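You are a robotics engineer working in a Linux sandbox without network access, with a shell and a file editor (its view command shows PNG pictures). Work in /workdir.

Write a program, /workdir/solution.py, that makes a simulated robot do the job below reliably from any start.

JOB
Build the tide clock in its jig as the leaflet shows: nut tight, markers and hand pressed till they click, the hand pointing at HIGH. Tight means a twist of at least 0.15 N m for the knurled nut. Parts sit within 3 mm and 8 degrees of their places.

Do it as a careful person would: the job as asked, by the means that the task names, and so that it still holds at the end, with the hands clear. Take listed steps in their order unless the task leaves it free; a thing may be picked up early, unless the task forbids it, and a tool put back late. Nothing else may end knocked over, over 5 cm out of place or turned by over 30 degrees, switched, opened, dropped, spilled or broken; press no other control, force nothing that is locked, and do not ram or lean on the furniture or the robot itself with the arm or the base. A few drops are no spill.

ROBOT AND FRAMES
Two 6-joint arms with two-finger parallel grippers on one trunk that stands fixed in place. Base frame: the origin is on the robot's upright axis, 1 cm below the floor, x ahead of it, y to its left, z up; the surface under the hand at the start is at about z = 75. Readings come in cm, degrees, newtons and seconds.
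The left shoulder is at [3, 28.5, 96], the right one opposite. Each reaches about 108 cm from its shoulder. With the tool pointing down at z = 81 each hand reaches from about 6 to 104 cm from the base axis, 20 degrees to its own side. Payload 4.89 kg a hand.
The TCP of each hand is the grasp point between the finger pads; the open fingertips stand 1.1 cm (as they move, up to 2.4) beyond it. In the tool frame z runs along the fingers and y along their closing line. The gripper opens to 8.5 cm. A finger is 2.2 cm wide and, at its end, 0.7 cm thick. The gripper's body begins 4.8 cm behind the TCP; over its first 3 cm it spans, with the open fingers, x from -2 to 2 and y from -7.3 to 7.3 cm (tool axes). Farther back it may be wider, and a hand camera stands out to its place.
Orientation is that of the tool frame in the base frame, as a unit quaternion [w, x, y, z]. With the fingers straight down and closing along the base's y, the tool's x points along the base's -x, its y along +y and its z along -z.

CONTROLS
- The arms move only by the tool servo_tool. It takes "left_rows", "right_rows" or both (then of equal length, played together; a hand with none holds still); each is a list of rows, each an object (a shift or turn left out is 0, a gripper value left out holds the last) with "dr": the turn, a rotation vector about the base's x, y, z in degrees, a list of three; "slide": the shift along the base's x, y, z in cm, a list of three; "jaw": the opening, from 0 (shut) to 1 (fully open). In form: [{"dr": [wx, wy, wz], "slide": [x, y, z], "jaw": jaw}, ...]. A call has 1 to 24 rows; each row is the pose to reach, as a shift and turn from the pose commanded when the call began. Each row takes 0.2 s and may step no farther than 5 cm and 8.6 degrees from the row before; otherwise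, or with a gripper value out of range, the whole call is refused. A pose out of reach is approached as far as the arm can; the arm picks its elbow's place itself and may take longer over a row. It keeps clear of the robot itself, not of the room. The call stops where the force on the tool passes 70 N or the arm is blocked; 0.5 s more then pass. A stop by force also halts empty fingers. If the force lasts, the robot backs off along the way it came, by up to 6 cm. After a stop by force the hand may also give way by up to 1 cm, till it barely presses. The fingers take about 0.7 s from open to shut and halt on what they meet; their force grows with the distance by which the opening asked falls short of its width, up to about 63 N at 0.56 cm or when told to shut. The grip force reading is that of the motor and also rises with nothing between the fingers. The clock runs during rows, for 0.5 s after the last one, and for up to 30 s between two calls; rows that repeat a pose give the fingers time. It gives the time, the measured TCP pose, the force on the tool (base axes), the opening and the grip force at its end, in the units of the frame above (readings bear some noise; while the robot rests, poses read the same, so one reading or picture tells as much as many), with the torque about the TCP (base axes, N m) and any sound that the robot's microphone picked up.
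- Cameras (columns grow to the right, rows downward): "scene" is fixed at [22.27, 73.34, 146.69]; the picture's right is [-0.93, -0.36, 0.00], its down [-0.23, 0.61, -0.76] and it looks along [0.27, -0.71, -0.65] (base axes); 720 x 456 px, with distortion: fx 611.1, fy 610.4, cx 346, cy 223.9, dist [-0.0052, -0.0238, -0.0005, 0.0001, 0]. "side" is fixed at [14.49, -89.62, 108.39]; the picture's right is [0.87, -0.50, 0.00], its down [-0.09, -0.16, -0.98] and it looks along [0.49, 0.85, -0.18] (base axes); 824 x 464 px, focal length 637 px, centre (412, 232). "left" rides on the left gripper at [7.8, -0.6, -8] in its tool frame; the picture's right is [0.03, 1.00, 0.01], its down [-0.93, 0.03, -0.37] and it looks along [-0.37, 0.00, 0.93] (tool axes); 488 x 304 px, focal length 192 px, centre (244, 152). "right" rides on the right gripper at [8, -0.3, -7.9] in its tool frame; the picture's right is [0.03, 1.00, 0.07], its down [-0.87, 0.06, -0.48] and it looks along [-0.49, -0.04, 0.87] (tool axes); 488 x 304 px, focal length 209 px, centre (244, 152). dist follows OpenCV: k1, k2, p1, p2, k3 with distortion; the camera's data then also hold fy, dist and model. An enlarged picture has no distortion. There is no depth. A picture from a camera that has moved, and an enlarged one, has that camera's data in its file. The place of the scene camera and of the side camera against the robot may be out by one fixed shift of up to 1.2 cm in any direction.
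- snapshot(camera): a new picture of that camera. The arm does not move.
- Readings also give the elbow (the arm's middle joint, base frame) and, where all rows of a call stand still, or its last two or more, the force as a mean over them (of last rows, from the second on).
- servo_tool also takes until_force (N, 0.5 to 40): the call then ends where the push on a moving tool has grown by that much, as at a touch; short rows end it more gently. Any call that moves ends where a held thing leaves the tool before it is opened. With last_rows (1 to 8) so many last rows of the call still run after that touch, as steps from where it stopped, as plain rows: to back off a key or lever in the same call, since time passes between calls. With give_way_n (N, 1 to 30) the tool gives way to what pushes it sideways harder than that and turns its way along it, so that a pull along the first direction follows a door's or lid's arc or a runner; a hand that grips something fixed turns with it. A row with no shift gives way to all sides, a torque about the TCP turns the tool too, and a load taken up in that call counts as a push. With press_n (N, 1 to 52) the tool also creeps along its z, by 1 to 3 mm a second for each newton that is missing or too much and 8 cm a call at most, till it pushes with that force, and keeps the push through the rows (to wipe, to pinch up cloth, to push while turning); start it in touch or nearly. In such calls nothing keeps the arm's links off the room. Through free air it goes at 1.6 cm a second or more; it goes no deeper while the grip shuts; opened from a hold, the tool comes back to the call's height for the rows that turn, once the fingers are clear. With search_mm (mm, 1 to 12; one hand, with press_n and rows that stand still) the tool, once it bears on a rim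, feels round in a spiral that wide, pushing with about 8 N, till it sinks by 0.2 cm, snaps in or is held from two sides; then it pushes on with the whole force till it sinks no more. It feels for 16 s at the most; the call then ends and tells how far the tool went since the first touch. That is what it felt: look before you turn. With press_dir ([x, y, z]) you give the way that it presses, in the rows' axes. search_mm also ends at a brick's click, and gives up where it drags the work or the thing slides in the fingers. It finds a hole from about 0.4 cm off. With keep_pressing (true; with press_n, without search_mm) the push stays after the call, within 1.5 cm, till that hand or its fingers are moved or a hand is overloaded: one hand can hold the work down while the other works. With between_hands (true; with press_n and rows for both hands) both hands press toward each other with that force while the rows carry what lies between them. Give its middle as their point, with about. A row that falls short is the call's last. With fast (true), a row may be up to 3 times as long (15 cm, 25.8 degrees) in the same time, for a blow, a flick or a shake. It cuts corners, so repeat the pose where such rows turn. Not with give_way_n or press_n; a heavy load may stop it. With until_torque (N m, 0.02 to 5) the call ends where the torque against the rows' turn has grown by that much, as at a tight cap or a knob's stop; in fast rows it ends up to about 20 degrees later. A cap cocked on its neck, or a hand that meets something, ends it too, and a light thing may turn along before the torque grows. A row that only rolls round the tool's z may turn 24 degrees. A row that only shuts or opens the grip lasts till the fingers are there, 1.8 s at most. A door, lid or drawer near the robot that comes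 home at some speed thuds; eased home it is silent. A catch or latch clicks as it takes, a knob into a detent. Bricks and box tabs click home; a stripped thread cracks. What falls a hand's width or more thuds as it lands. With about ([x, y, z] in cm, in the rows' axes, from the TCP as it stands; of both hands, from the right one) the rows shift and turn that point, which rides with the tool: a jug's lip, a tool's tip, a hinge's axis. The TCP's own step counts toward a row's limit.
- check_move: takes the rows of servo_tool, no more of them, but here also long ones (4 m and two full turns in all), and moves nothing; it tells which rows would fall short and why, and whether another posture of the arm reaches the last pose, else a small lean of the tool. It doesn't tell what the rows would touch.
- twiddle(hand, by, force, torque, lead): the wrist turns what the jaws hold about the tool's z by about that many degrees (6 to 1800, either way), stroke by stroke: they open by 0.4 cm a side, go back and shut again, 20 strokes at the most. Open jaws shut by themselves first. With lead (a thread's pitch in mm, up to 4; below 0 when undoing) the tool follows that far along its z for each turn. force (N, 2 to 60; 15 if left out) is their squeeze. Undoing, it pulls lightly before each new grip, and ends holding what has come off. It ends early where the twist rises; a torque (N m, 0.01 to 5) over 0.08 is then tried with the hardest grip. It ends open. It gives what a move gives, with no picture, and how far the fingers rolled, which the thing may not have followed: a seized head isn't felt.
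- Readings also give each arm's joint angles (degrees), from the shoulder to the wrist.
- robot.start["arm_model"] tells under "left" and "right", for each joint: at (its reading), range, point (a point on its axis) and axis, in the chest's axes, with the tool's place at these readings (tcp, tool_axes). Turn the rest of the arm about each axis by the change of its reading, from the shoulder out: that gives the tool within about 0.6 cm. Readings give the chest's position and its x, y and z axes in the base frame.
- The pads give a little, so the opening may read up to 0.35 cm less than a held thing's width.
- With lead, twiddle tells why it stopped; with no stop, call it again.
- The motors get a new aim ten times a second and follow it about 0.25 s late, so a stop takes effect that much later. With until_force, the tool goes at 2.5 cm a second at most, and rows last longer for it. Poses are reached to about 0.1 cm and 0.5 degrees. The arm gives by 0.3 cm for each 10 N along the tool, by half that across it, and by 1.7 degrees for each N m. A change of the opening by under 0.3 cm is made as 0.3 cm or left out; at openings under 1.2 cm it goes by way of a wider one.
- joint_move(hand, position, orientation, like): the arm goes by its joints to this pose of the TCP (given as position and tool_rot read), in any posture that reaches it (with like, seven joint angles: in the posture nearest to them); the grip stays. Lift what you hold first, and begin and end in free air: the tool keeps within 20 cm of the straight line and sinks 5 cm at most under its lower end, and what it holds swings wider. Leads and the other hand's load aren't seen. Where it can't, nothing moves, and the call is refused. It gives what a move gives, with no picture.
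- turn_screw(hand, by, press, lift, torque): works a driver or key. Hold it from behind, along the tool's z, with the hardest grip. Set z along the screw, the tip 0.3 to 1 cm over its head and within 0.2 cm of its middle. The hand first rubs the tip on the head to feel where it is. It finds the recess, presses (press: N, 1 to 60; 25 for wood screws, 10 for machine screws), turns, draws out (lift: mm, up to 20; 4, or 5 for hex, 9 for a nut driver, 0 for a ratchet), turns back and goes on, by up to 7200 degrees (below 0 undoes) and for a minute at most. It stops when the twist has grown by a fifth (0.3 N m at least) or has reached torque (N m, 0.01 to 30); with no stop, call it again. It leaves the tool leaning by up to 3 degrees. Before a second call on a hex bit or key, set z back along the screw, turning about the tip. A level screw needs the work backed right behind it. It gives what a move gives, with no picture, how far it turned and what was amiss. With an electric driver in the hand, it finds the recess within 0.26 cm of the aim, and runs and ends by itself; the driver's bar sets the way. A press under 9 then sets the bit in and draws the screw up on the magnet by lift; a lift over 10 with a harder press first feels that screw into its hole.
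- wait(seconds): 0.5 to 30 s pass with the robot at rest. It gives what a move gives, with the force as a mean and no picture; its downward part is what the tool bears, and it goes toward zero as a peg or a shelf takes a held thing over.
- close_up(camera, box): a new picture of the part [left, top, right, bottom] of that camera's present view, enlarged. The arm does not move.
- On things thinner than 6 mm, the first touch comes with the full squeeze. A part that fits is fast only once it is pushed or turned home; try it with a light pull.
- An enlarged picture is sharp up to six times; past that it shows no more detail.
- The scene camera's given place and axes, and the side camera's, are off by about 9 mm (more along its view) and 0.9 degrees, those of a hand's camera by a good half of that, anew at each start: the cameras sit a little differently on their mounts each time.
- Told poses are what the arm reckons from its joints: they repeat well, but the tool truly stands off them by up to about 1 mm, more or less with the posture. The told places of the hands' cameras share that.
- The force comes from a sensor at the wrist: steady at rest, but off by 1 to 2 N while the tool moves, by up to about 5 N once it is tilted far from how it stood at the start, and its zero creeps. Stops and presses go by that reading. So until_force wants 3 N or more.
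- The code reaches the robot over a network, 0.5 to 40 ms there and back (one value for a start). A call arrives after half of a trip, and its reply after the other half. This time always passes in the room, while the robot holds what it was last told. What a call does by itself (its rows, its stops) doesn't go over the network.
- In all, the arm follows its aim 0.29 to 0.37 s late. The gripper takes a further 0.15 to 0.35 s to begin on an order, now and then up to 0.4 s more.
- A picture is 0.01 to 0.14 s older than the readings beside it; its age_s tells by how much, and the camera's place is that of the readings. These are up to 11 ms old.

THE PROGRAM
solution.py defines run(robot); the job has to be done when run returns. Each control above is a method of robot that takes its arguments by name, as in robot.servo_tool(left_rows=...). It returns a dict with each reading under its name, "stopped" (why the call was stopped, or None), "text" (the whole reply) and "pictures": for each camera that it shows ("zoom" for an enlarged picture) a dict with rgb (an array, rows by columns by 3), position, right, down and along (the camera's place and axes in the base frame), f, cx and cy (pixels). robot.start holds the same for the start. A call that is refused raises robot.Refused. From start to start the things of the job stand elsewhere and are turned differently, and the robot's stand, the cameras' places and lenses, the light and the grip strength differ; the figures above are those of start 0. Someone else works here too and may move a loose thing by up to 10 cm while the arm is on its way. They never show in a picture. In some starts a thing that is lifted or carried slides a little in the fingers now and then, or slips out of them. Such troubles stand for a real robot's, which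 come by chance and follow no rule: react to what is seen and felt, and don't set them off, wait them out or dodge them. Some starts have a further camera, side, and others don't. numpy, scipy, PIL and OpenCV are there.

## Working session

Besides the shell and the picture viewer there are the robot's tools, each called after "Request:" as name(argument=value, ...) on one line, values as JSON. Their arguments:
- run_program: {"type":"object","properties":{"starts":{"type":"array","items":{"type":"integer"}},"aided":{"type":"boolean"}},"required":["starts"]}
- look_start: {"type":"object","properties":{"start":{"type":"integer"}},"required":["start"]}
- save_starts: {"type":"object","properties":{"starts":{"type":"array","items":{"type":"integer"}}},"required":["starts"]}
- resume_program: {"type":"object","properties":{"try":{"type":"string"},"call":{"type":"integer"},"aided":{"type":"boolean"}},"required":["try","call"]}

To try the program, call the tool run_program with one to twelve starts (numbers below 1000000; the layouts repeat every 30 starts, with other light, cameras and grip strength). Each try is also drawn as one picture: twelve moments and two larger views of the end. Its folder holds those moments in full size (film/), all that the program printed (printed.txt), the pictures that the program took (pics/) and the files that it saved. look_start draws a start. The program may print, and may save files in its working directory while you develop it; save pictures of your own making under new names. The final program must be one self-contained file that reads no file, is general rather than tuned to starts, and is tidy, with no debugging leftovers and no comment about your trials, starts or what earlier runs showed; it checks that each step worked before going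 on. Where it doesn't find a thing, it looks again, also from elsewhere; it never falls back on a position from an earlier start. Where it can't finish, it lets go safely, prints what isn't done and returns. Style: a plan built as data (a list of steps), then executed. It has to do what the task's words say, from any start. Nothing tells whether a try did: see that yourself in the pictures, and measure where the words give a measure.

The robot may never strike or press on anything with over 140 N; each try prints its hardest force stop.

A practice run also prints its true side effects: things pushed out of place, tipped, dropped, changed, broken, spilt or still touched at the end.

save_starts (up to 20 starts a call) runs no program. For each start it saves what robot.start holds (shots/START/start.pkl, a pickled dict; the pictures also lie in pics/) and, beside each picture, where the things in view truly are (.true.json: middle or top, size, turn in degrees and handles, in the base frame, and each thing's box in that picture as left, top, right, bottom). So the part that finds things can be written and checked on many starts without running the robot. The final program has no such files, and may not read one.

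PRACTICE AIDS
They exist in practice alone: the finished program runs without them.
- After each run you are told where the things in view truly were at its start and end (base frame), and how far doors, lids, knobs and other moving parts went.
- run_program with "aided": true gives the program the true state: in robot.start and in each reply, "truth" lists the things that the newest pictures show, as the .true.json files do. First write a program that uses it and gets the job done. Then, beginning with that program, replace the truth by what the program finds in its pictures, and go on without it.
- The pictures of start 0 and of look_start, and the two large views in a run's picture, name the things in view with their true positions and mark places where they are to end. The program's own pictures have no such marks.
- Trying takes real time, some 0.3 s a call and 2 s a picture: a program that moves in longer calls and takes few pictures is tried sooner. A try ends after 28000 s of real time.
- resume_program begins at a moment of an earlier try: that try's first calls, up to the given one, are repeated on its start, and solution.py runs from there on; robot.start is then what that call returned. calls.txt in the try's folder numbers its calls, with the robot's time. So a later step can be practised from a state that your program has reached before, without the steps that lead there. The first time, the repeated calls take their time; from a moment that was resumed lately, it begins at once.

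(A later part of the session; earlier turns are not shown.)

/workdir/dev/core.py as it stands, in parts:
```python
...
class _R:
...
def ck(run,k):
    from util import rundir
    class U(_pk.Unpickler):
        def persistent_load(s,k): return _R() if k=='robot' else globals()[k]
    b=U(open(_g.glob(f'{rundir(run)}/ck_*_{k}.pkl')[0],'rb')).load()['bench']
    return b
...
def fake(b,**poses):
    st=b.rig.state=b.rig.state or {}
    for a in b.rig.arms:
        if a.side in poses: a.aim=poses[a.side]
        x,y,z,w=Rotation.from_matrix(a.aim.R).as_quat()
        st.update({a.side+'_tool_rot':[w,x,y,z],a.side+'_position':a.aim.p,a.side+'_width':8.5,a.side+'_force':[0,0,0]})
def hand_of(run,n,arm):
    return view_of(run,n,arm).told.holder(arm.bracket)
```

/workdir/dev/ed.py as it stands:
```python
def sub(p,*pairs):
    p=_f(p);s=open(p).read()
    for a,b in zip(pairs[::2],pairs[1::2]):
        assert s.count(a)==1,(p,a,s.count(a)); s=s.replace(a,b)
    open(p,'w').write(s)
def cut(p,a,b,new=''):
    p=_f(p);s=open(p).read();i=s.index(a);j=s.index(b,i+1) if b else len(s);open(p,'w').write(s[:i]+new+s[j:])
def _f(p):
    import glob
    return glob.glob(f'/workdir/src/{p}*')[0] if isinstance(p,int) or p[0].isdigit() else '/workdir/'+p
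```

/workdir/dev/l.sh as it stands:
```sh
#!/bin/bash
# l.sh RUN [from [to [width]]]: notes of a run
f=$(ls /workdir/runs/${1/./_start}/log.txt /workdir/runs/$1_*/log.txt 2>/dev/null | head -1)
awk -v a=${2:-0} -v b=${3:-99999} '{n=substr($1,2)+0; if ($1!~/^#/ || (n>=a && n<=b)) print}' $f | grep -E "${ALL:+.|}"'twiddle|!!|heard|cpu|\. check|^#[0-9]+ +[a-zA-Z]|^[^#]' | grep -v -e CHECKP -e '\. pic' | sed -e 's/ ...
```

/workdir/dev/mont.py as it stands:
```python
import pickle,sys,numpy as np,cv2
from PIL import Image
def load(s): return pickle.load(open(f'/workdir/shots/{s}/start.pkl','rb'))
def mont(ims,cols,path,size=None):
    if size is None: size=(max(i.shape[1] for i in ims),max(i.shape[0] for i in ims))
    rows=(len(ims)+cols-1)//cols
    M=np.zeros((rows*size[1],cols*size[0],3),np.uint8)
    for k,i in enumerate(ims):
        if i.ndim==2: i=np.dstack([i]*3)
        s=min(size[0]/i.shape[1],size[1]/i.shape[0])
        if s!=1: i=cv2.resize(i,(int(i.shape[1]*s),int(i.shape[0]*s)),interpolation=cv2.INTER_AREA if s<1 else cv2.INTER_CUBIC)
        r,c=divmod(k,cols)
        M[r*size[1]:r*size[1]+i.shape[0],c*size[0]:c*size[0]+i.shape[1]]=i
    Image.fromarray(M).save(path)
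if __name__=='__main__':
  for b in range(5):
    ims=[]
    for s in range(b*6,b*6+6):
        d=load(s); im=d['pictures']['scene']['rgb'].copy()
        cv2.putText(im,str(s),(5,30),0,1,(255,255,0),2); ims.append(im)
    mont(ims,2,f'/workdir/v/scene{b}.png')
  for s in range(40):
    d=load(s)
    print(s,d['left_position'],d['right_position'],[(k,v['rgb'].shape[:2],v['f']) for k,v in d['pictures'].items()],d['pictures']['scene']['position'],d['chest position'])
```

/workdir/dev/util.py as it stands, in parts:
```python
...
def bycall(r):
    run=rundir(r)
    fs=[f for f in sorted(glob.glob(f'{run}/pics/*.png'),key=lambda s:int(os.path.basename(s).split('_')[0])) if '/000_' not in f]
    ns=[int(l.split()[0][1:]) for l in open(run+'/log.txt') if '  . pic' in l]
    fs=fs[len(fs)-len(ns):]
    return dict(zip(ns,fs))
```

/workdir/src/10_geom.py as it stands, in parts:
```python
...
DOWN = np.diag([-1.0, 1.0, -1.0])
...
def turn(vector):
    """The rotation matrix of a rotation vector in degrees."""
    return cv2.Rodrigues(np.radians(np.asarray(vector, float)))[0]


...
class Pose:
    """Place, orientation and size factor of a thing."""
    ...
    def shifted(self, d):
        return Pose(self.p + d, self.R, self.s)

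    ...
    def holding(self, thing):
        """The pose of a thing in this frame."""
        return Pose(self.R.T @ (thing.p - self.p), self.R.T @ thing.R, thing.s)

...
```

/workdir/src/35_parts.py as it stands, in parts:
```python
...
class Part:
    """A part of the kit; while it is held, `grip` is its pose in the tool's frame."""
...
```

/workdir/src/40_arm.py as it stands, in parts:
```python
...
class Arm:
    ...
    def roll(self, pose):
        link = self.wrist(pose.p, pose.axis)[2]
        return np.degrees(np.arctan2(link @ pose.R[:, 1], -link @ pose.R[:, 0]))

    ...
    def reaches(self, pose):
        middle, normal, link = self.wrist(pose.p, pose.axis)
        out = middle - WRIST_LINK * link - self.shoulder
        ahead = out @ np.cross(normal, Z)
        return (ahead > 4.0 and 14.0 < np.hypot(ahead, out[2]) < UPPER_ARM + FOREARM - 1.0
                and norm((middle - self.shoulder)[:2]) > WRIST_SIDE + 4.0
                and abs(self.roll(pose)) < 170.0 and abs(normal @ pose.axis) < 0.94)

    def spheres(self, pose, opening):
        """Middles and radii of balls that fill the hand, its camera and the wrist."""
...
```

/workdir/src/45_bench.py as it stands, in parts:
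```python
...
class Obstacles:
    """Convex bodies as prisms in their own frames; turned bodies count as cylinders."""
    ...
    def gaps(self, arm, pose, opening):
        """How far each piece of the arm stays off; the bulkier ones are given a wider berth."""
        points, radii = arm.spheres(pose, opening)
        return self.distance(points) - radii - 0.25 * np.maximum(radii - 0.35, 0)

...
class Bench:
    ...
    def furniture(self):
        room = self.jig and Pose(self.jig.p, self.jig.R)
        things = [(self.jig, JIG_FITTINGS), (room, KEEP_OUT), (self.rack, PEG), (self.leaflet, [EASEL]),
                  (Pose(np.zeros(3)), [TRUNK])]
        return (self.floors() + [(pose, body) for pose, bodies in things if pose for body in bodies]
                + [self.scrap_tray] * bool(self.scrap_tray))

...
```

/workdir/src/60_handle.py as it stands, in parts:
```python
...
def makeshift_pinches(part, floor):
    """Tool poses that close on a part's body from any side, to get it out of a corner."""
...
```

```bash
cd /workdir/dev && ls ../runs/020_start32/film | tail -3; ./l.sh 020.36 75 99999 220 | head -40; echo; ALL=1 ./l.sh 020.32 46 60 260
```

```text
09_904s.png
10_1005s.png
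11_1140s.png
#79 movement sits <[ 0.03 0.02 -0.16] yaw0.0 tilt1.9> 0.848
#79 STEP lay the dial over the movement
#85 dial measured left <[51.48 19.79 80.39] yaw177.8 tilt0.3> 0.991
#85 dial off <[ 0.22 24.56 1.3 ] yaw177.2 tilt0.0>
#86 . check left hand would fall short: row 11, 20 (row 11: the arm would meet the other arm; short by 2.9 cm and 10.0 degrees; another posture of the arm reaches the last pose) right hand would fall short: row 5
#87 . check left hand would fall short: row 5, 6, 7, 8, 9, 10, 11 (row 5: joint 6 at its end (1 is at the shoulder); short by 0.4 cm and 46.0 degrees; another posture of the arm reaches the last pose) right hand 
#88 . check left hand would fall short: row 20 (row 20: the arm would meet the other arm; short by 2.7 cm and 9.0 degrees; another posture of the arm reaches the last pose) right hand would fall short: row 20 (ro
#89 dial plan 8.945 0 0 <[51.91 30.79 84.93] yaw87.8 tilt168.0> <[51.06 8.8 84.93] yaw87.8 tilt168.0>
#94 dial in view [0.08 0.01 0.04] [-0.19 -0.1 0.22] 1.000
#96 squeeze -0.096
#97 squeeze 3.961
#98 squeeze 11.524
#99 squeeze 11.418
#100 squeeze 8.949
#101 !! . t128.2 L[43.51 -6.19 83.92] F[-9.3 -9.3 0. ] T[-0.21 0.09 0.4 ] w7.08 g0.7 R[59.07 9.12 84.07] F[ 9.2 10. -0.3] T[ 0.09 -0.11 -0.52] w7.03 g1.0 {'left hand out of reach, approached as far as the arm can': 'row 
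#102 SETBACK lay the dial over the movement Setback('a part was lost or stopped while it was carried') fit_dial move_dial carry
#110 dial measured left <[52.39 20.22 79.94] yaw179.2 tilt2.2> 0.149
#114 dial <[50.7 0.46 79.56] yaw161.8 tilt0.0> -0.180 1
#124 dial <[50.5 1.93 79.56] yaw-45.5 tilt0.0> 0.310 1
#130 dial measured left <[50.48 1.27 79.92] yaw-45.7 tilt0.8> 0.338
#130 SETBACK lay the dial over the movement Setback('the dial is not where it was') fit_dial measure_dial
#136 dial measured left <[50.48 1.29 79.8 ] yaw-45.6 tilt1.8> 0.327
#140 dial <[50.74 0.48 79.56] yaw161.7 tilt0.0> -0.172 1
#150 dial <[50.49 1.87 79.56] yaw-45.5 tilt0.0> 0.354 1
#156 dial measured left <[50.5 1.29 79.81] yaw-45.5 tilt1.7> 0.331
#156 SETBACK lay the dial over the movement Setback('the dial is not where it was') fit_dial measure_dial
#156 Traceback (most recent call last):
 File "solution.py", line 2181, in run
 persist(b,*step)
 ~~~~~~~^^^^^^^^^
 File "solution.py", line 2102, in persist
 raise Setback("could not " + title)
<run_path>.Setback: could not lay the dial over the movement

#46 . t46.1 L[ 61.09 9.23 114.6 ] F[ 0.3 -0.5 0.2] T[0.05 0.06 0.01] w8.5 g0.0 
#47 leaflet reads 1.000 ['blue', 'aqua', 'aqua', 'white', 'aqua', 'aqua', 'brown', 'green', 'green', 'white', 'green', 'green'] [{'white', 'blue', 'brown'}, {'white', 'aqua'}, {'white', 'green'}] [-0.24 0.78 -0.58 0.15 -0.58 0.14 -0.02 -0.02 -0.59 0.15 -0.59 0
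#47 [[(0, 'blue'), (3, 'white'), (6, 'brown'), (9, 'white')], [(1, 'aqua'), (2, 'aqua'), (4, 'aqua'), (5, 'aqua')], [(7, 'green'), (8, 'green'), (10, 'green'), (11, 'green')]]
#47 STEP set the movement into the jig
#49 . t49.1 L[ 34.52 29.97 101.27] F[ 0.9 -0.4 0.2] T[ 0.08 0.11 -0.01] w8.5 g0.0 
#52 . t52.7 L[29.67 32.1 88.49] F[ 0.4 -1.2 0. ] T[0.18 0.06 0.01] w8.5 g0.0 
#55 . t56.9 L[30.19 34.88 88.51] F[ 0. -1. 0.2] T[ 0.14 0. -0.01] w8.5 g0.1 
#56 movement <[29.28 33.49 73.53] yaw178.0 tilt0.0> 0.865
#58 . t59.3 L[29.57 33.44 81.5 ] F[ 0.2 -0.8 0.7] T[ 0.13 0.01 -0.02] w6.98 g0.0 
#58 take movement <[29.28 33.49 73.53] yaw178.0 tilt0.0> left <[29.57 33.48 76.47] axis178 tilt165.0> 12.520 6.968 True
#59 stands movement [0. 0. 0.] 0.835
#60 . t64.4 {'until_force': 4} L[29.58 33.46 76.49] F[-0.1 -0.6 -0.1] T[ 0.09 0. -0.02] w6.98 g0.0 
```

View /workdir/runs/020_start36/film.png

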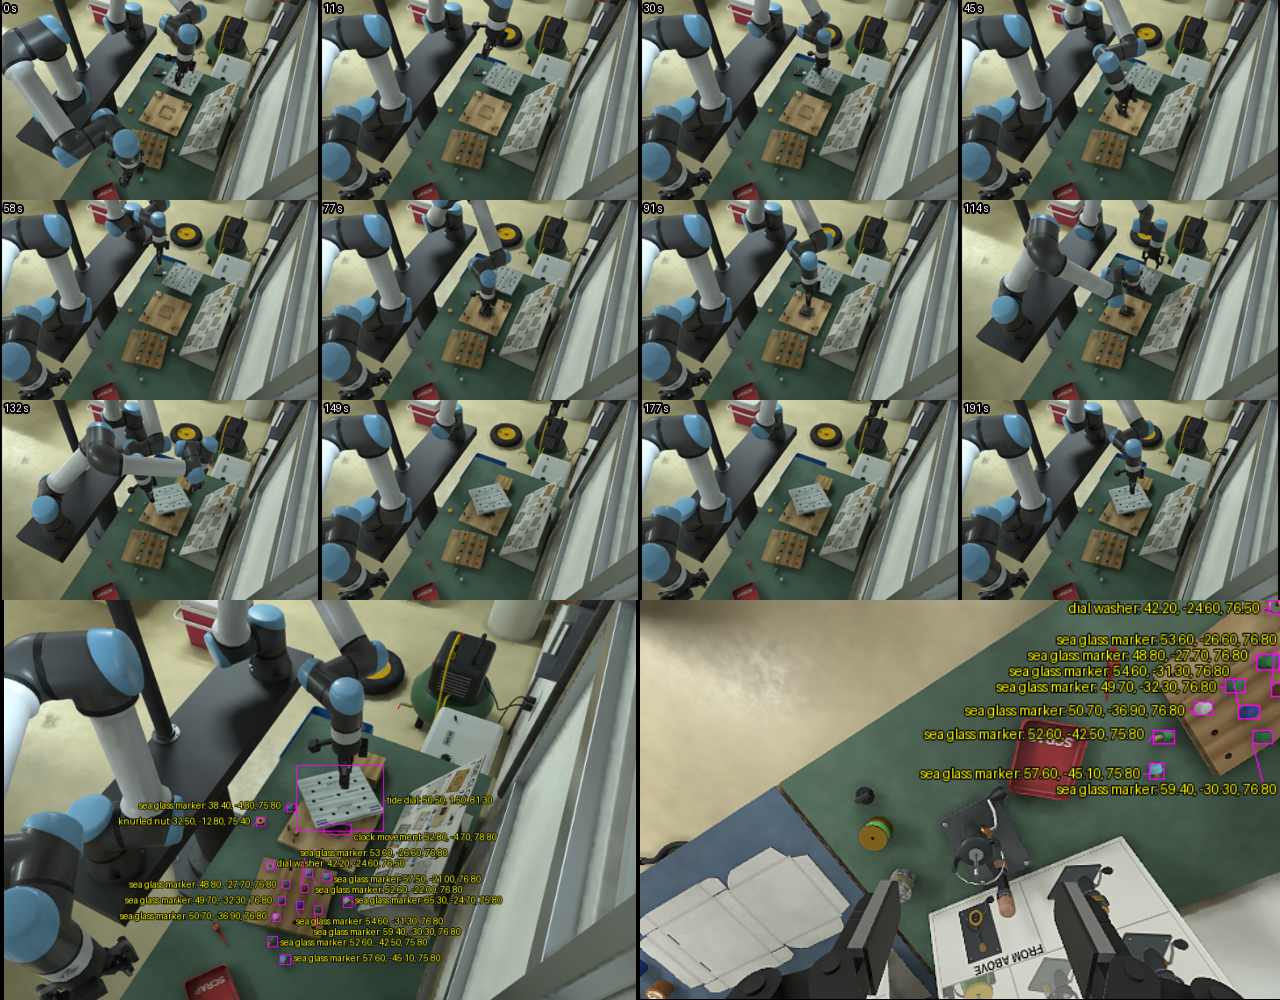

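```bash
cd /workdir/dev && ALL=1 ./l.sh 020.36 86 101 700 | grep -e check -e '!!'; echo; ALL=1 ./l.sh 020.32 61 80 420 | head -30
```

```text
#86 . check left hand would fall short: row 11, 20 (row 11: the arm would meet the other arm; short by 2.9 cm and 10.0 degrees; another posture of the arm reaches the last pose) right hand would fall short: row 5
#87 . check left hand would fall short: row 5, 6, 7, 8, 9, 10, 11 (row 5: joint 6 at its end (1 is at the shoulder); short by 0.4 cm and 46.0 degrees; another posture of the arm reaches the last pose) right hand 
#88 . check left hand would fall short: row 20 (row 20: the arm would meet the other arm; short by 2.7 cm and 9.0 degrees; another posture of the arm reaches the last pose) right hand would fall short: row 20 (ro
#101 !! . t128.2 L[43.51 -6.19 83.92] F[-9.3 -9.3 0. ] T[-0.21 0.09 0.4 ] w7.08 g0.7 R[59.07 9.12 84.07] F[ 9.2 10. -0.3] T[ 0.09 -0.11 -0.52] w7.03 g1.0 {'left hand out of reach, approached as far as the arm can': 'row 12 (row 12: the arm would meet the other arm; short by 0.9 cm and 3.0 degrees)'}

#61 . t65.7 L[29.58 33.46 76.49] F[-0.1 -0.4 0.4] T[ 0.06 -0.03 -0.01] w5.97 g18.9 
#61 gripped 5.970 5.946
#62 . t68.0 L[29.58 33.48 79.67] F[-0.1 -0.3 -0.8] T[ 0.04 0. -0.03] w5.97 g19.0 
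#64 . t69.7 L[32.35 30.45 83.56] F[ 0.1 -0.8 0.8] T[ 0.12 -0.01 -0.04] w5.34 g0.2 {'stopped': 'stopped in row 5 (left hand): the held thing left the tool'}
#64 SETBACK set the movement into the jig Setback('the left arm was stopped on its way') fit_movement bring hover
#65 . t70.8 L[32.35 30.45 83.57] F[ 0.1 -0.6 0.6] T[ 0.09 0. -0.03] w5.97 g0.1 
#66 . t72.7 L[32.32 30.47 87.6 ] F[ 0.9 -0.3 0.2] T[ 0.04 0.11 -0.02] w5.97 g0.2 
#68 . t74.4 L[ 34.47 30.02 101.31] F[ 1. -0.8 -0.5] T[ 0.12 0.15 -0.03] w8.5 g0.0 
#71 . t78.0 L[30.56 31.43 88.54] F[ 0.9 -0.9 0.9] T[0.14 0.13 0.01] w8.5 g0.0 
#74 . t82.3 L[31.05 34.3 88.53] F[ 0.8 -0.5 -0.1] T[0.07 0.12 0.01] w8.5 g0.0 
#75 movement <[30.11 33.1 73.41] yaw-146.9 tilt0.0> 0.839
#77 . t84.0 L[30.38 33.23 81.35] F[ 0.6 -1. 0.9] T[ 0.16 0.04 -0.02] w7.06 g0.1 
#77 take movement <[30.11 33.1 73.41] yaw-146.9 tilt0.0> left <[30.35 33.26 76.37] axis-147 tilt165.0> 12.782 7.023 True
#78 stands movement [-0.02 0. 0. ] 0.787
#79 . t89.0 {'until_force': 4} L[30.34 33.3 76.39] F[ 0.4 -0.8 0.4] T[ 0.12 0.03 -0.01] w7.06 g0.0 
#80 . t90.3 L[30.33 33.3 76.4 ] F[-0.8 -0.8 4.7] T[ 0.05 -0.12 -0.06] w5.97 g18.1 
#80 gripped 5.970 5.946
```

```bash
cd /workdir/dev && ./l.sh 020.35 370 99999 200 | grep -v -e stands -e regauge -e ' seat' -e proud -e pressed -e heard | head -50; echo; ./l.sh 020.34 590 99999 200 | grep -v -e proud -e pressed | head -30
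```

```text
#373 felt [0. 0. 0.] [0. 0. 0.] 0.071 -0.172 [-0.5 0.1 4.6]
#384 STEP press the aqua marker in at 4 o'clock
#390 made out marker <[ 57.82 -24.44 75.61] axis33 tilt90.0> 0.821 [-0.66 0.04]
#392 take aqua marker <[ 57.82 -24.44 75.61] axis33 tilt90.0> left <[ 58.9 -23.73 77.44] axis-147 tilt165.0> -1.806 2.806 True
#395 gripped 1.680 1.706
#398 lay down aqua marker <[60.22 21.46 75.58] axis0 tilt85.1>
#408 made out marker <[60.33 20.8 75.57] axis-0 tilt90.0> 0.963 [-0.68 0.05]
#410 take aqua marker <[60.33 20.8 75.57] axis-0 tilt90.0> left <[62.04 20.8 77.37] axis180 tilt150.0> 10.058 2.806 True
#413 gripped 1.640 1.706
#415 . check left hand would fall short: row 21, 22, 23, 24 (row 21: the arm would meet the other arm; short by 3.0 cm and 7.0 degrees; no clear posture reaches the last pose from here; it does with t
#416 . check left hand would fall short: row 20, 21, 22, 23, 24 (row 20: the arm would meet the other arm; short by 2.3 cm and 5.0 degrees; no clear posture reaches the last pose from here; it does wi
#417 . check left hand would fall short: row 19, 20, 21, 22, 23, 24 (row 19: the arm would meet the other arm; short by 1.3 cm and 3.0 degrees; no clear posture reaches the last pose from here; it doe
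#418 . check left hand would fall short: row 20, 21, 22, 23, 24 (row 20: the arm would meet the other arm; short by 1.9 cm and 0.0 degrees; no clear posture reaches the last pose from here; it does wi
#418 SETBACK press the aqua marker in at 4 o'clock NoWay('no clear way for the left arm') fit_marker bring hover
#421 lay down aqua marker <[60.22 21.46 75.58] axis-0 tilt85.8>
#431 made out marker <[60.3 21.41 75.58] axis0 tilt90.0> 0.955 [-0.68 0.05]
#433 take aqua marker <[60.3 21.41 75.58] axis0 tilt90.0> left <[62.01 21.42 77.38] axis-180 tilt150.0> -4.163 2.806 True
#436 gripped 1.640 1.706
#439 lay down aqua marker <[60.22 21.46 75.58] axis-0 tilt85.9>
#449 made out marker <[60.32 21.38 75.58] axis0 tilt90.0> 0.967 [-0.68 0.05]
#451 take aqua marker <[60.32 21.38 75.58] axis0 tilt90.0> left <[62.03 21.38 77.38] axis-180 tilt150.0> -4.195 2.806 True
#454 gripped 1.640 1.706
#457 lay down aqua marker <[60.22 21.46 75.58] axis-0 tilt85.7>
#467 made out marker <[60.31 21.44 75.54] axis-0 tilt90.0> 1.000 [-0.68 0.05]
#469 take aqua marker <[60.31 21.44 75.54] axis-0 tilt90.0> left <[62.02 21.43 77.34] axis180 tilt150.0> 8.190 2.806 True
#472 gripped 1.640 1.706
#474 . check left hand would fall short: row 19, 20, 21, 22, 23, 24 (row 19: the arm would meet the other arm; short by 0.4 cm and 1.0 degrees; no clear posture reaches the last pose from here; it doe
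#475 . check left hand would fall short: row 20, 21, 22, 23, 24 (row 20: the arm would meet the other arm; short by 2.6 cm and 6.0 degrees; no clear posture reaches the last pose from here; it does wi
#476 . check left hand would fall short: row 19, 20, 21, 22, 23, 24 (row 19: the arm would meet the other arm; short by 1.2 cm and 2.0 degrees; no clear posture reaches the last pose from here; it doe
#477 . check left hand would fall short: row 20, 21, 22, 23, 24 (row 20: the arm would meet the other arm; short by 3.4 cm and 0.0 degrees; no clear posture reaches the last pose from here; it does wi
#477 SETBACK press the aqua marker in at 4 o'clock NoWay('no clear way for the left arm') fit_marker bring hover
#480 lay down aqua marker <[60.22 21.46 75.58] axis-0 tilt86.0>
#490 made out marker <[60.33 21.46 75.59] axis0 tilt90.0> 0.934 [-0.68 0.05]
#492 take aqua marker <[60.33 21.46 75.59] axis0 tilt90.0> left <[62.05 21.46 77.39] axis-180 tilt150.0> -4.255 2.806 True
#495 gripped 1.640 1.706
#498 lay down aqua marker <[60.22 21.46 75.58] axis-0 tilt86.0>
#508 made out marker <[60.37 21.43 75.57] axis-0 tilt90.0> 0.947 [-0.69 0.05]
#510 take aqua marker <[60.37 21.43 75.57] axis-0 tilt90.0> left <[62.08 21.43 77.37] axis180 tilt150.0> 9.957 2.806 True
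#513 gripped 1.640 1.706
#515 . check left hand would fall short: row 21, 22, 23, 24 (row 21: the arm would meet the other arm; short by 2.9 cm and 6.0 degrees; no clear posture reaches the last pose from here; it does with t
#516 . check left hand would fall short: row 20, 21, 22, 23, 24 (row 20: the arm would meet the other arm; short by 2.1 cm and 5.0 degrees; no clear posture reaches the last pose from here; it does wi
#517 . check left hand would fall short: row 19, 20, 21, 22, 23, 24 (row 19: the arm would meet the other arm; short by 1.3 cm and 3.0 degrees; no clear posture reaches the last pose from here; it doe
#518 . check left hand would fall short: row 20, 21, 22, 23, 24 (row 20: the arm would meet the other arm; short by 1.5 cm and 0.0 degrees; no clear posture reaches the last pose from here; it does wi
#518 SETBACK press the aqua marker in at 4 o'clock NoWay('no clear way for the left arm') fit_marker bring hover
#518 Traceback (most recent call last):
 File "solution.py", line 2181, in run
 persist(b,*step)
 ~~~~~~~^^^^^^^^^
 File "solution.py", line 2102, in persist
 raise Setback("could not " + title)

#594 made out marker <[ 45.83 -21.21 74.97] axis-0 tilt90.0> 0.953 [-0.79 -0.61]
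#596 take green marker <[ 45.83 -21.21 74.97] axis-0 tilt90.0> right <[ 47.94 -21.21 76.47] axis180 tilt128.0> 7.186 2.758 True
#597 stands green marker [0.02 0.01 0. ] 0.837
#599 gripped 1.600 1.658
#602 bring green marker <[65. 4.18 80.19] axis-35 tilt142.0>
#603 regauge green marker [0.01 0.02 0.01] 0.969 0.833 [0.01 0.02 0.01] [4.3 5.22 4.57] 1.000
#603 seat [ 0. 0.01 -0. ] 0.348
#607 felt [0. 0. 0.] [0. 0. 0.] 0.417 0.354 [0.1 0.2 2.1]
#616 . t991.0 R[66.31 3.3 81.72] F[-3.4 -2.4 16.1] T[-0.03 0.05 -0.02] w0.0 g38.7 {'heard': 'snap'}
#618 STEP press the hand on, pointing at HIGH
#624 made out hand <[ 55.84 -33. 74.39] yaw164.7 tilt0.0> 0.696 [ 0.99 -0.07]
#626 take hand <[ 55.84 -33. 74.39] yaw164.7 tilt0.0> right <[ 55.84 -33. 77.13] yaw119.7 tilt180.0> 3.673 2.465 True
#627 stands hand [ 0.06 -0.02 0. ] 0.645
#629 gripped 1.310 1.365
#631 . check right hand would fall short: row 21, 22, 23, 24 (row 21: joint 6 at its end (1 is at the shoulder); short by 0.5 cm and 84.0 degrees; another posture of the arm reaches the last pose)
#632 . check right hand would fall short: row 21, 22, 23, 24 (row 21: joint 6 at its end (1 is at the shoulder); short by 0.7 cm and 77.0 degrees; another posture of the arm reaches the last pose)
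#633 . check right hand would fall short: row 21, 22, 23, 24 (row 21: joint 6 at its end (1 is at the shoulder); short by 0.7 cm and 77.0 degrees; another posture of the arm reaches the last pose)
#634 . check right hand would fall short: row 20, 21, 22, 23, 24 (row 20: joint 6 at its end (1 is at the shoulder); short by 0.5 cm and 84.0 degrees; another posture of the arm reaches the last pose)
#634 SETBACK press the hand on, pointing at HIGH NoWay('no clear way for the right arm') fit_hand bring hover
#637 lay down hand <[ 45.74 -21.22 74.17] yaw-135.1 tilt0.1>
#647 made out hand <[ 45.79 -21.19 74.17] yaw-138.0 tilt0.0> 0.898 [ 0.92 -0.06]
#649 take hand <[ 45.79 -21.19 74.17] yaw-138.0 tilt0.0> right <[ 45.79 -21.19 76.91] yaw177.0 tilt180.0> 3.503 2.465 True
#650 stands hand [-0.04 -0.01 0. ] 0.940
#652 gripped 1.310 1.365
#655 bring hand <[60.69 -0.46 81.98] yaw-40.8 tilt180.0>
#656 regauge hand [-0.07 0.02 -0.04] 0.893 0.815 [-0.06 0.09 -0.04] [-9.32 4.46 -1.68] 0.901
#656 seat [-0.01 -0. 0. ] 0.121
#662 felt [0. 0. 0.] [-0.03 -0.02 0. ] 0.079 -0.250 [-1.4 -0.9 6.4]
#664 . t1058.4 R[60.71 -0.46 81.96] F[-3. -1.2 17.7] T[ 0. 0.09 -0.01] w1.31 g26.3 {'heard': 'snap'}
#668 STEP check the finished clock
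```

```bash
cd /workdir/dev && python - <<'EOF'
import pickle
d=pickle.load(open('/workdir/shots/0/start.pkl','rb'))
for s in('left','right'):
    m=d['arm_model'][s]
    print(s,m if not isinstance(m,dict) else [(j['at'],j['range']) for j in m['joints']] if 'joints' in m else m.keys())
EOF
./l.sh 020.33 645 99999 330 | head; sed -n '625,636p' ../runs/020_start34/calls.txt | cut -c1-200
cat > h5.py <<'EOF'
from util import *
from core import *
b=ck('020.34',17);arm=b.right
h=hand_of('020.34',627,arm);print(h,arm.roll(h))
for y in (-42,): 
    p=Pose([60.7,-.46,85],turn(Z*(y+180))@DOWN);print(p,arm.roll(p))
for n in sorted(bycall('020.34')):
    if n>560: print(n,round(arm.roll(hand_of('020.34',n,arm))),end='; ')
EOF
python h5.py
```

```text
left dict_keys(['at', 'range', 'point', 'axis', 'slides', 'tcp', 'tool_axes'])
right dict_keys(['at', 'range', 'point', 'axis', 'slides', 'tcp', 'tool_axes'])
#646 STEP check the finished clock
#649 hand <[-0.15 -0.01 1.29] yaw1.0 tilt0.0> 0.964
#649 DONE
#650 . check right hand would fall short: row 22 (row 22: joint 6 at its end (1 is at the shoulder); short by 1.8 cm and 215.0 degrees; another posture of the arm reaches the last pose)
#651 . check right hand would fall short: row 22 (row 22: joint 6 at its end (1 is at the shoulder); short by 1.8 cm and 215.0 degrees; another posture of the arm reaches the last pose)
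#652 . check right hand would fall short: row 22 (row 22: joint 6 at its end (1 is at the shoulder); short by 1.8 cm and 215.0 degrees; another posture of the arm reaches the last pose)
#653 . check right hand would fall short: row 21 (row 21: joint 6 at its end (1 is at the shoulder); short by 3.5 cm and 213.0 degrees; another posture of the arm reaches the last pose)
#653 Traceback (most recent call last):
 File "solution.py", line 2183, in run
 for a in b.rig.arms: b.park(a)
625 1001.1 s check_move
626 1005.2 s servo_tool
627 1005.2 s close_up
628 1008.7 s servo_tool
629 1010.2 s servo_tool
630 1012.5 s servo_tool
631 1012.5 s check_move
632 1012.6 s check_move
633 1012.7 s check_move
634 1012.8 s check_move
635 1014.7 s servo_tool
636 1014.8 s check_moveTraceback (most recent call last):
  File "/workdir/dev/h5.py", line 3, in <module>
    b=ck('020.34',17);arm=b.right
  File "/workdir/dev/core.py", line 27, in ck
    b=U(open(_g.glob(f'{rundir(run)}/ck_*_{k}.pkl')[0],'rb')).load()['bench']
      ~~~~~~~~~~~~~~~~~~~~~~~~~~~~~~~~~~~~~~~~~~~~~~~~~~~~~~~~~~~~^^
AttributeError: Can't get attribute 'Refused' on <module '__main__' from '/workdir/dev/h5.py'>
```

```bash
cd /workdir/dev && python - <<'EOF'
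import pickle
d=pickle.load(open('/workdir/shots/0/start.pkl','rb'))
for s in('left','right'):
    m=d['arm_model'][s]
    print(s,m['at'],m['range'])
from ed import *
sub('dev/core.py',"        def persistent_load(s,k): return _R()","        def find_class(s,m,n): return Exception if n=='Refused' else super().find_class(m,n)\n        def persistent_load(s,k): return _R()")
EOF
python h5.py
```

```text
left [12.52, 3.66, 0.0, 96.74, 100.39, 89.97, 12.56] [[-170.0, 170.0], [-95.0, 112.0], [0.0, 0.0], [2.0, 164.0], [-66.0, 273.0], [-170.0, 170.0], [-175.0, 175.0]]
right [-14.53, 16.2, 0.0, 91.65, 107.89, 89.99, -14.54] [[-170.0, 170.0], [-95.0, 112.0], [0.0, 0.0], [2.0, 164.0], [-66.0, 273.0], [-170.0, 170.0], [-175.0, 175.0]]
<[ 55.84 -32.99  80.22] yaw119.8 tilt179.9> 55.11528123699495
<[60.7  -0.46 85.  ] yaw-42.0 tilt180.0> -112.03656761269468
573 -103; 576 -83; 579 41; 591 49; 594 -68; 597 5; 603 69; 621 55; 624 -64; 627 55; 644 50; 647 -68; 650 13; 656 -113; 671 -105; 
```

```bash
cd /workdir/dev && ./l.sh 020.31 555 570 150; cat > h6.py <<'EOF'
from util import *
from core import *
import collections
b=ck('020.31',16);arm=b.right;fake(b)
print(b.jig,b.jig.holding(b.leaflet),b.scrap_tray)
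R=turn(Z*-151)@turn(Y*90)
part=Part('marker',Pose([83.2,-30.6,75.8],R,b.scale))
b.spots=[s for s in b.spots if norm(s.p-part.middle)>2]
print(b.jig.holding(part.pose))
F=b.furniture()
C=collections.Counter()
for pose,w in makeshift_pinches(part,b.table):
    if not arm.reaches(pose): C['reach']+=1;continue
    pts,rad=arm.spheres(pose.shifted(.25*Z),w+.6)
    why=[]
    for k,f in enumerate(F):
        g=Obstacles([f]).gaps(arm,pose.shifted(.25*Z),w+.6)
        if g.min()<.1: why.append((k,float(rad[g.argmin()].round(1)),int(g.argmin()-len(g))))
    C[(round(pose.tilt),tuple(why))]+=1
for k,v in C.most_common(): print(k,v)
print([(k,np.ptp(f[1],axis=0)) for k,f in enumerate(F) if k>17])
EOF
python h6.py; grep -h scrap ../runs/020*/log.txt
```

```text
#556 proud 0.050
#559 . t924.9 R[64.41 3.63 82.98] F[-5.2 -3.6 16.2] T[ 0.01 0.06 -0.01] w0.0 g26.7 {'heard': 'snap'}
#560 pressed -0.100
#561 STEP press the aqua marker in at 11 o'clock
#567 made out marker <[ 83.28 -30.89 75.82] axis132 tilt90.0> 0.936 [-0.69 0.19]
#567 SETBACK press the aqua marker in at 11 o'clock Setback('there is no room to grip the aqua marker') fit_marker bring fetch
 File "solution.py", line 2181, in run
 persist(b,*step)
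 ~~~~~~~^^^^^^^^^
 File "solution.py", line 2102, in persist
 raise Setback("could not " + title)
<run_path>.Setback: could not press the aqua marker in at 11 o'clock
<[60.61 -2.66 76.08] yaw-2.8 tilt0.0> <[16.24 -0.02 -1.33] axis-180.0 tilt59.5> (<[ 52.27 -54.63  74.85] yaw74.1 tilt0.0>, array([[-6.596, -6.761,  0.   ],
       [-6.596, -6.761,  2.4  ],
       [-6.596,  6.761,  0.   ],
       [-6.596,  6.761,  2.4  ],
       [ 6.596, -6.761,  0.   ],
       [ 6.596, -6.761,  2.4  ],
       [ 6.596,  6.761,  0.   ],
       [ 6.596,  6.761,  2.4  ]]))
<[ 23.94 -26.79  -0.28] axis-148.2 tilt90.0>
(155, ((21, 6.0, -1),)) 22
(180, ((21, 6.0, -1), (24, 2.0, -20))) 19
(155, ((19, 6.0, -4), (24, 6.0, -5))) 15
(180, ((21, 6.0, -1),)) 12
(155, ((24, 4.4, -214),)) 11
(155, ((21, 6.0, -1), (24, 2.3, -13))) 9
(155, ((19, 6.0, -4), (21, 6.0, -1))) 9
reach 9
(180, ((21, 6.0, -1), (24, 2.0, -18))) 7
(180, ((21, 6.0, -1), (24, 2.3, -12))) 6
(155, ((21, 6.0, -1), (24, 2.3, -9))) 6
(180, ((21, 6.0, -1), (24, 4.4, -214))) 6
(155, ((19, 6.0, -4), (21, 6.0, -1), (24, 2.0, -20))) 6
(155, ((19, 6.0, -4), (21, 6.0, -1), (24, 2.0, -18))) 6
(180, ((21, 6.0, -1), (24, 2.3, -9))) 5
(155, ((24, 2.3, -9),)) 5
(180, ((21, 6.0, -1), (24, 2.3, -7))) 5
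(155, ((24, 2.0, -21),)) 5
(155, ((24, 2.0, -20),)) 5
(155, ((24, 4.4, -213),)) 5
(155, ((24, 2.0, -19),)) 5
(155, ((19, 6.0, -4), (24, 6.0, -4))) 4
(155, ((21, 6.0, -1), (24, 2.0, -20))) 4
(155, ((24, 2.0, -18),)) 4
(155, ((19, 6.0, -4), (24, 2.3, -10))) 3
(155, ((19, 6.0, -4), (21, 6.0, -1), (24, 2.0, -21))) 3
(180, ((19, 2.3, -12), (21, 6.0, -1), (24, 2.0, -18))) 3
(180, ((21, 6.0, -1), (24, 2.3, -13))) 2
(155, ((19, 6.0, -4), (21, 6.0, -1), (24, 2.3, -9))) 2
(155, ((19, 6.0, -4), (24, 4.4, -212))) 2
(180, ((19, 2.3, -8), (21, 6.0, -1), (24, 2.0, -18))) 2
(155, ((21, 6.0, -1), (24, 2.0, -18))) 2
(180, ((19, 2.3, -8), (21, 6.0, -1), (24, 2.3, -12))) 1
(155, ((21, 6.0, -1), (24, 2.3, -12))) 1
(180, ((21, 6.0, -1), (24, 2.3, -8))) 1
(155, ((24, 2.3, -7),)) 1
(155, ((24, 2.3, -8),)) 1
(155, ((19, 6.0, -4), (21, 6.0, -1), (24, 2.3, -7))) 1
(155, ((24, 4.4, -212),)) 1
[(18, array([0.84, 0.84, 2.9 ])), (19, array([ 54., 300., 125.])), (20, array([80., 94., 23.])), (21, array([ 31., 104.,  31.])), (22, array([1.2, 1.2, 1. ])), (23, array([0.6, 0.6, 0.5])), (24, array([31. , 42.4, 12. ])), (25, array([ 35., 112.,  16.])), (26, array([13.192, 13.521,  2.4  ]))]
#161 scrap (<[ -5.76 -52.31  -1.23] yaw76.9 tilt0.0>, array([13.19, 13.52,  2.4 ]))
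#207 scrap (<[  4.28 -51.13  -1.21] yaw85.0 tilt0.0>, array([12.9, 13.8,  2.4]))
#160 scrap (<[  5.08 -55.21  -1.2 ] yaw38.1 tilt0.0>, array([14.23, 12.46,  2.4 ]))
#158 scrap (<[ -6.75 -56.5   -1.12] yaw36.0 tilt0.0>, array([11.62, 14.15,  2.4 ]))
#159 scrap (<[ -4.8  -50.91  -1.15] yaw34.8 tilt0.0>, array([14.33, 12.43,  2.4 ]))
```

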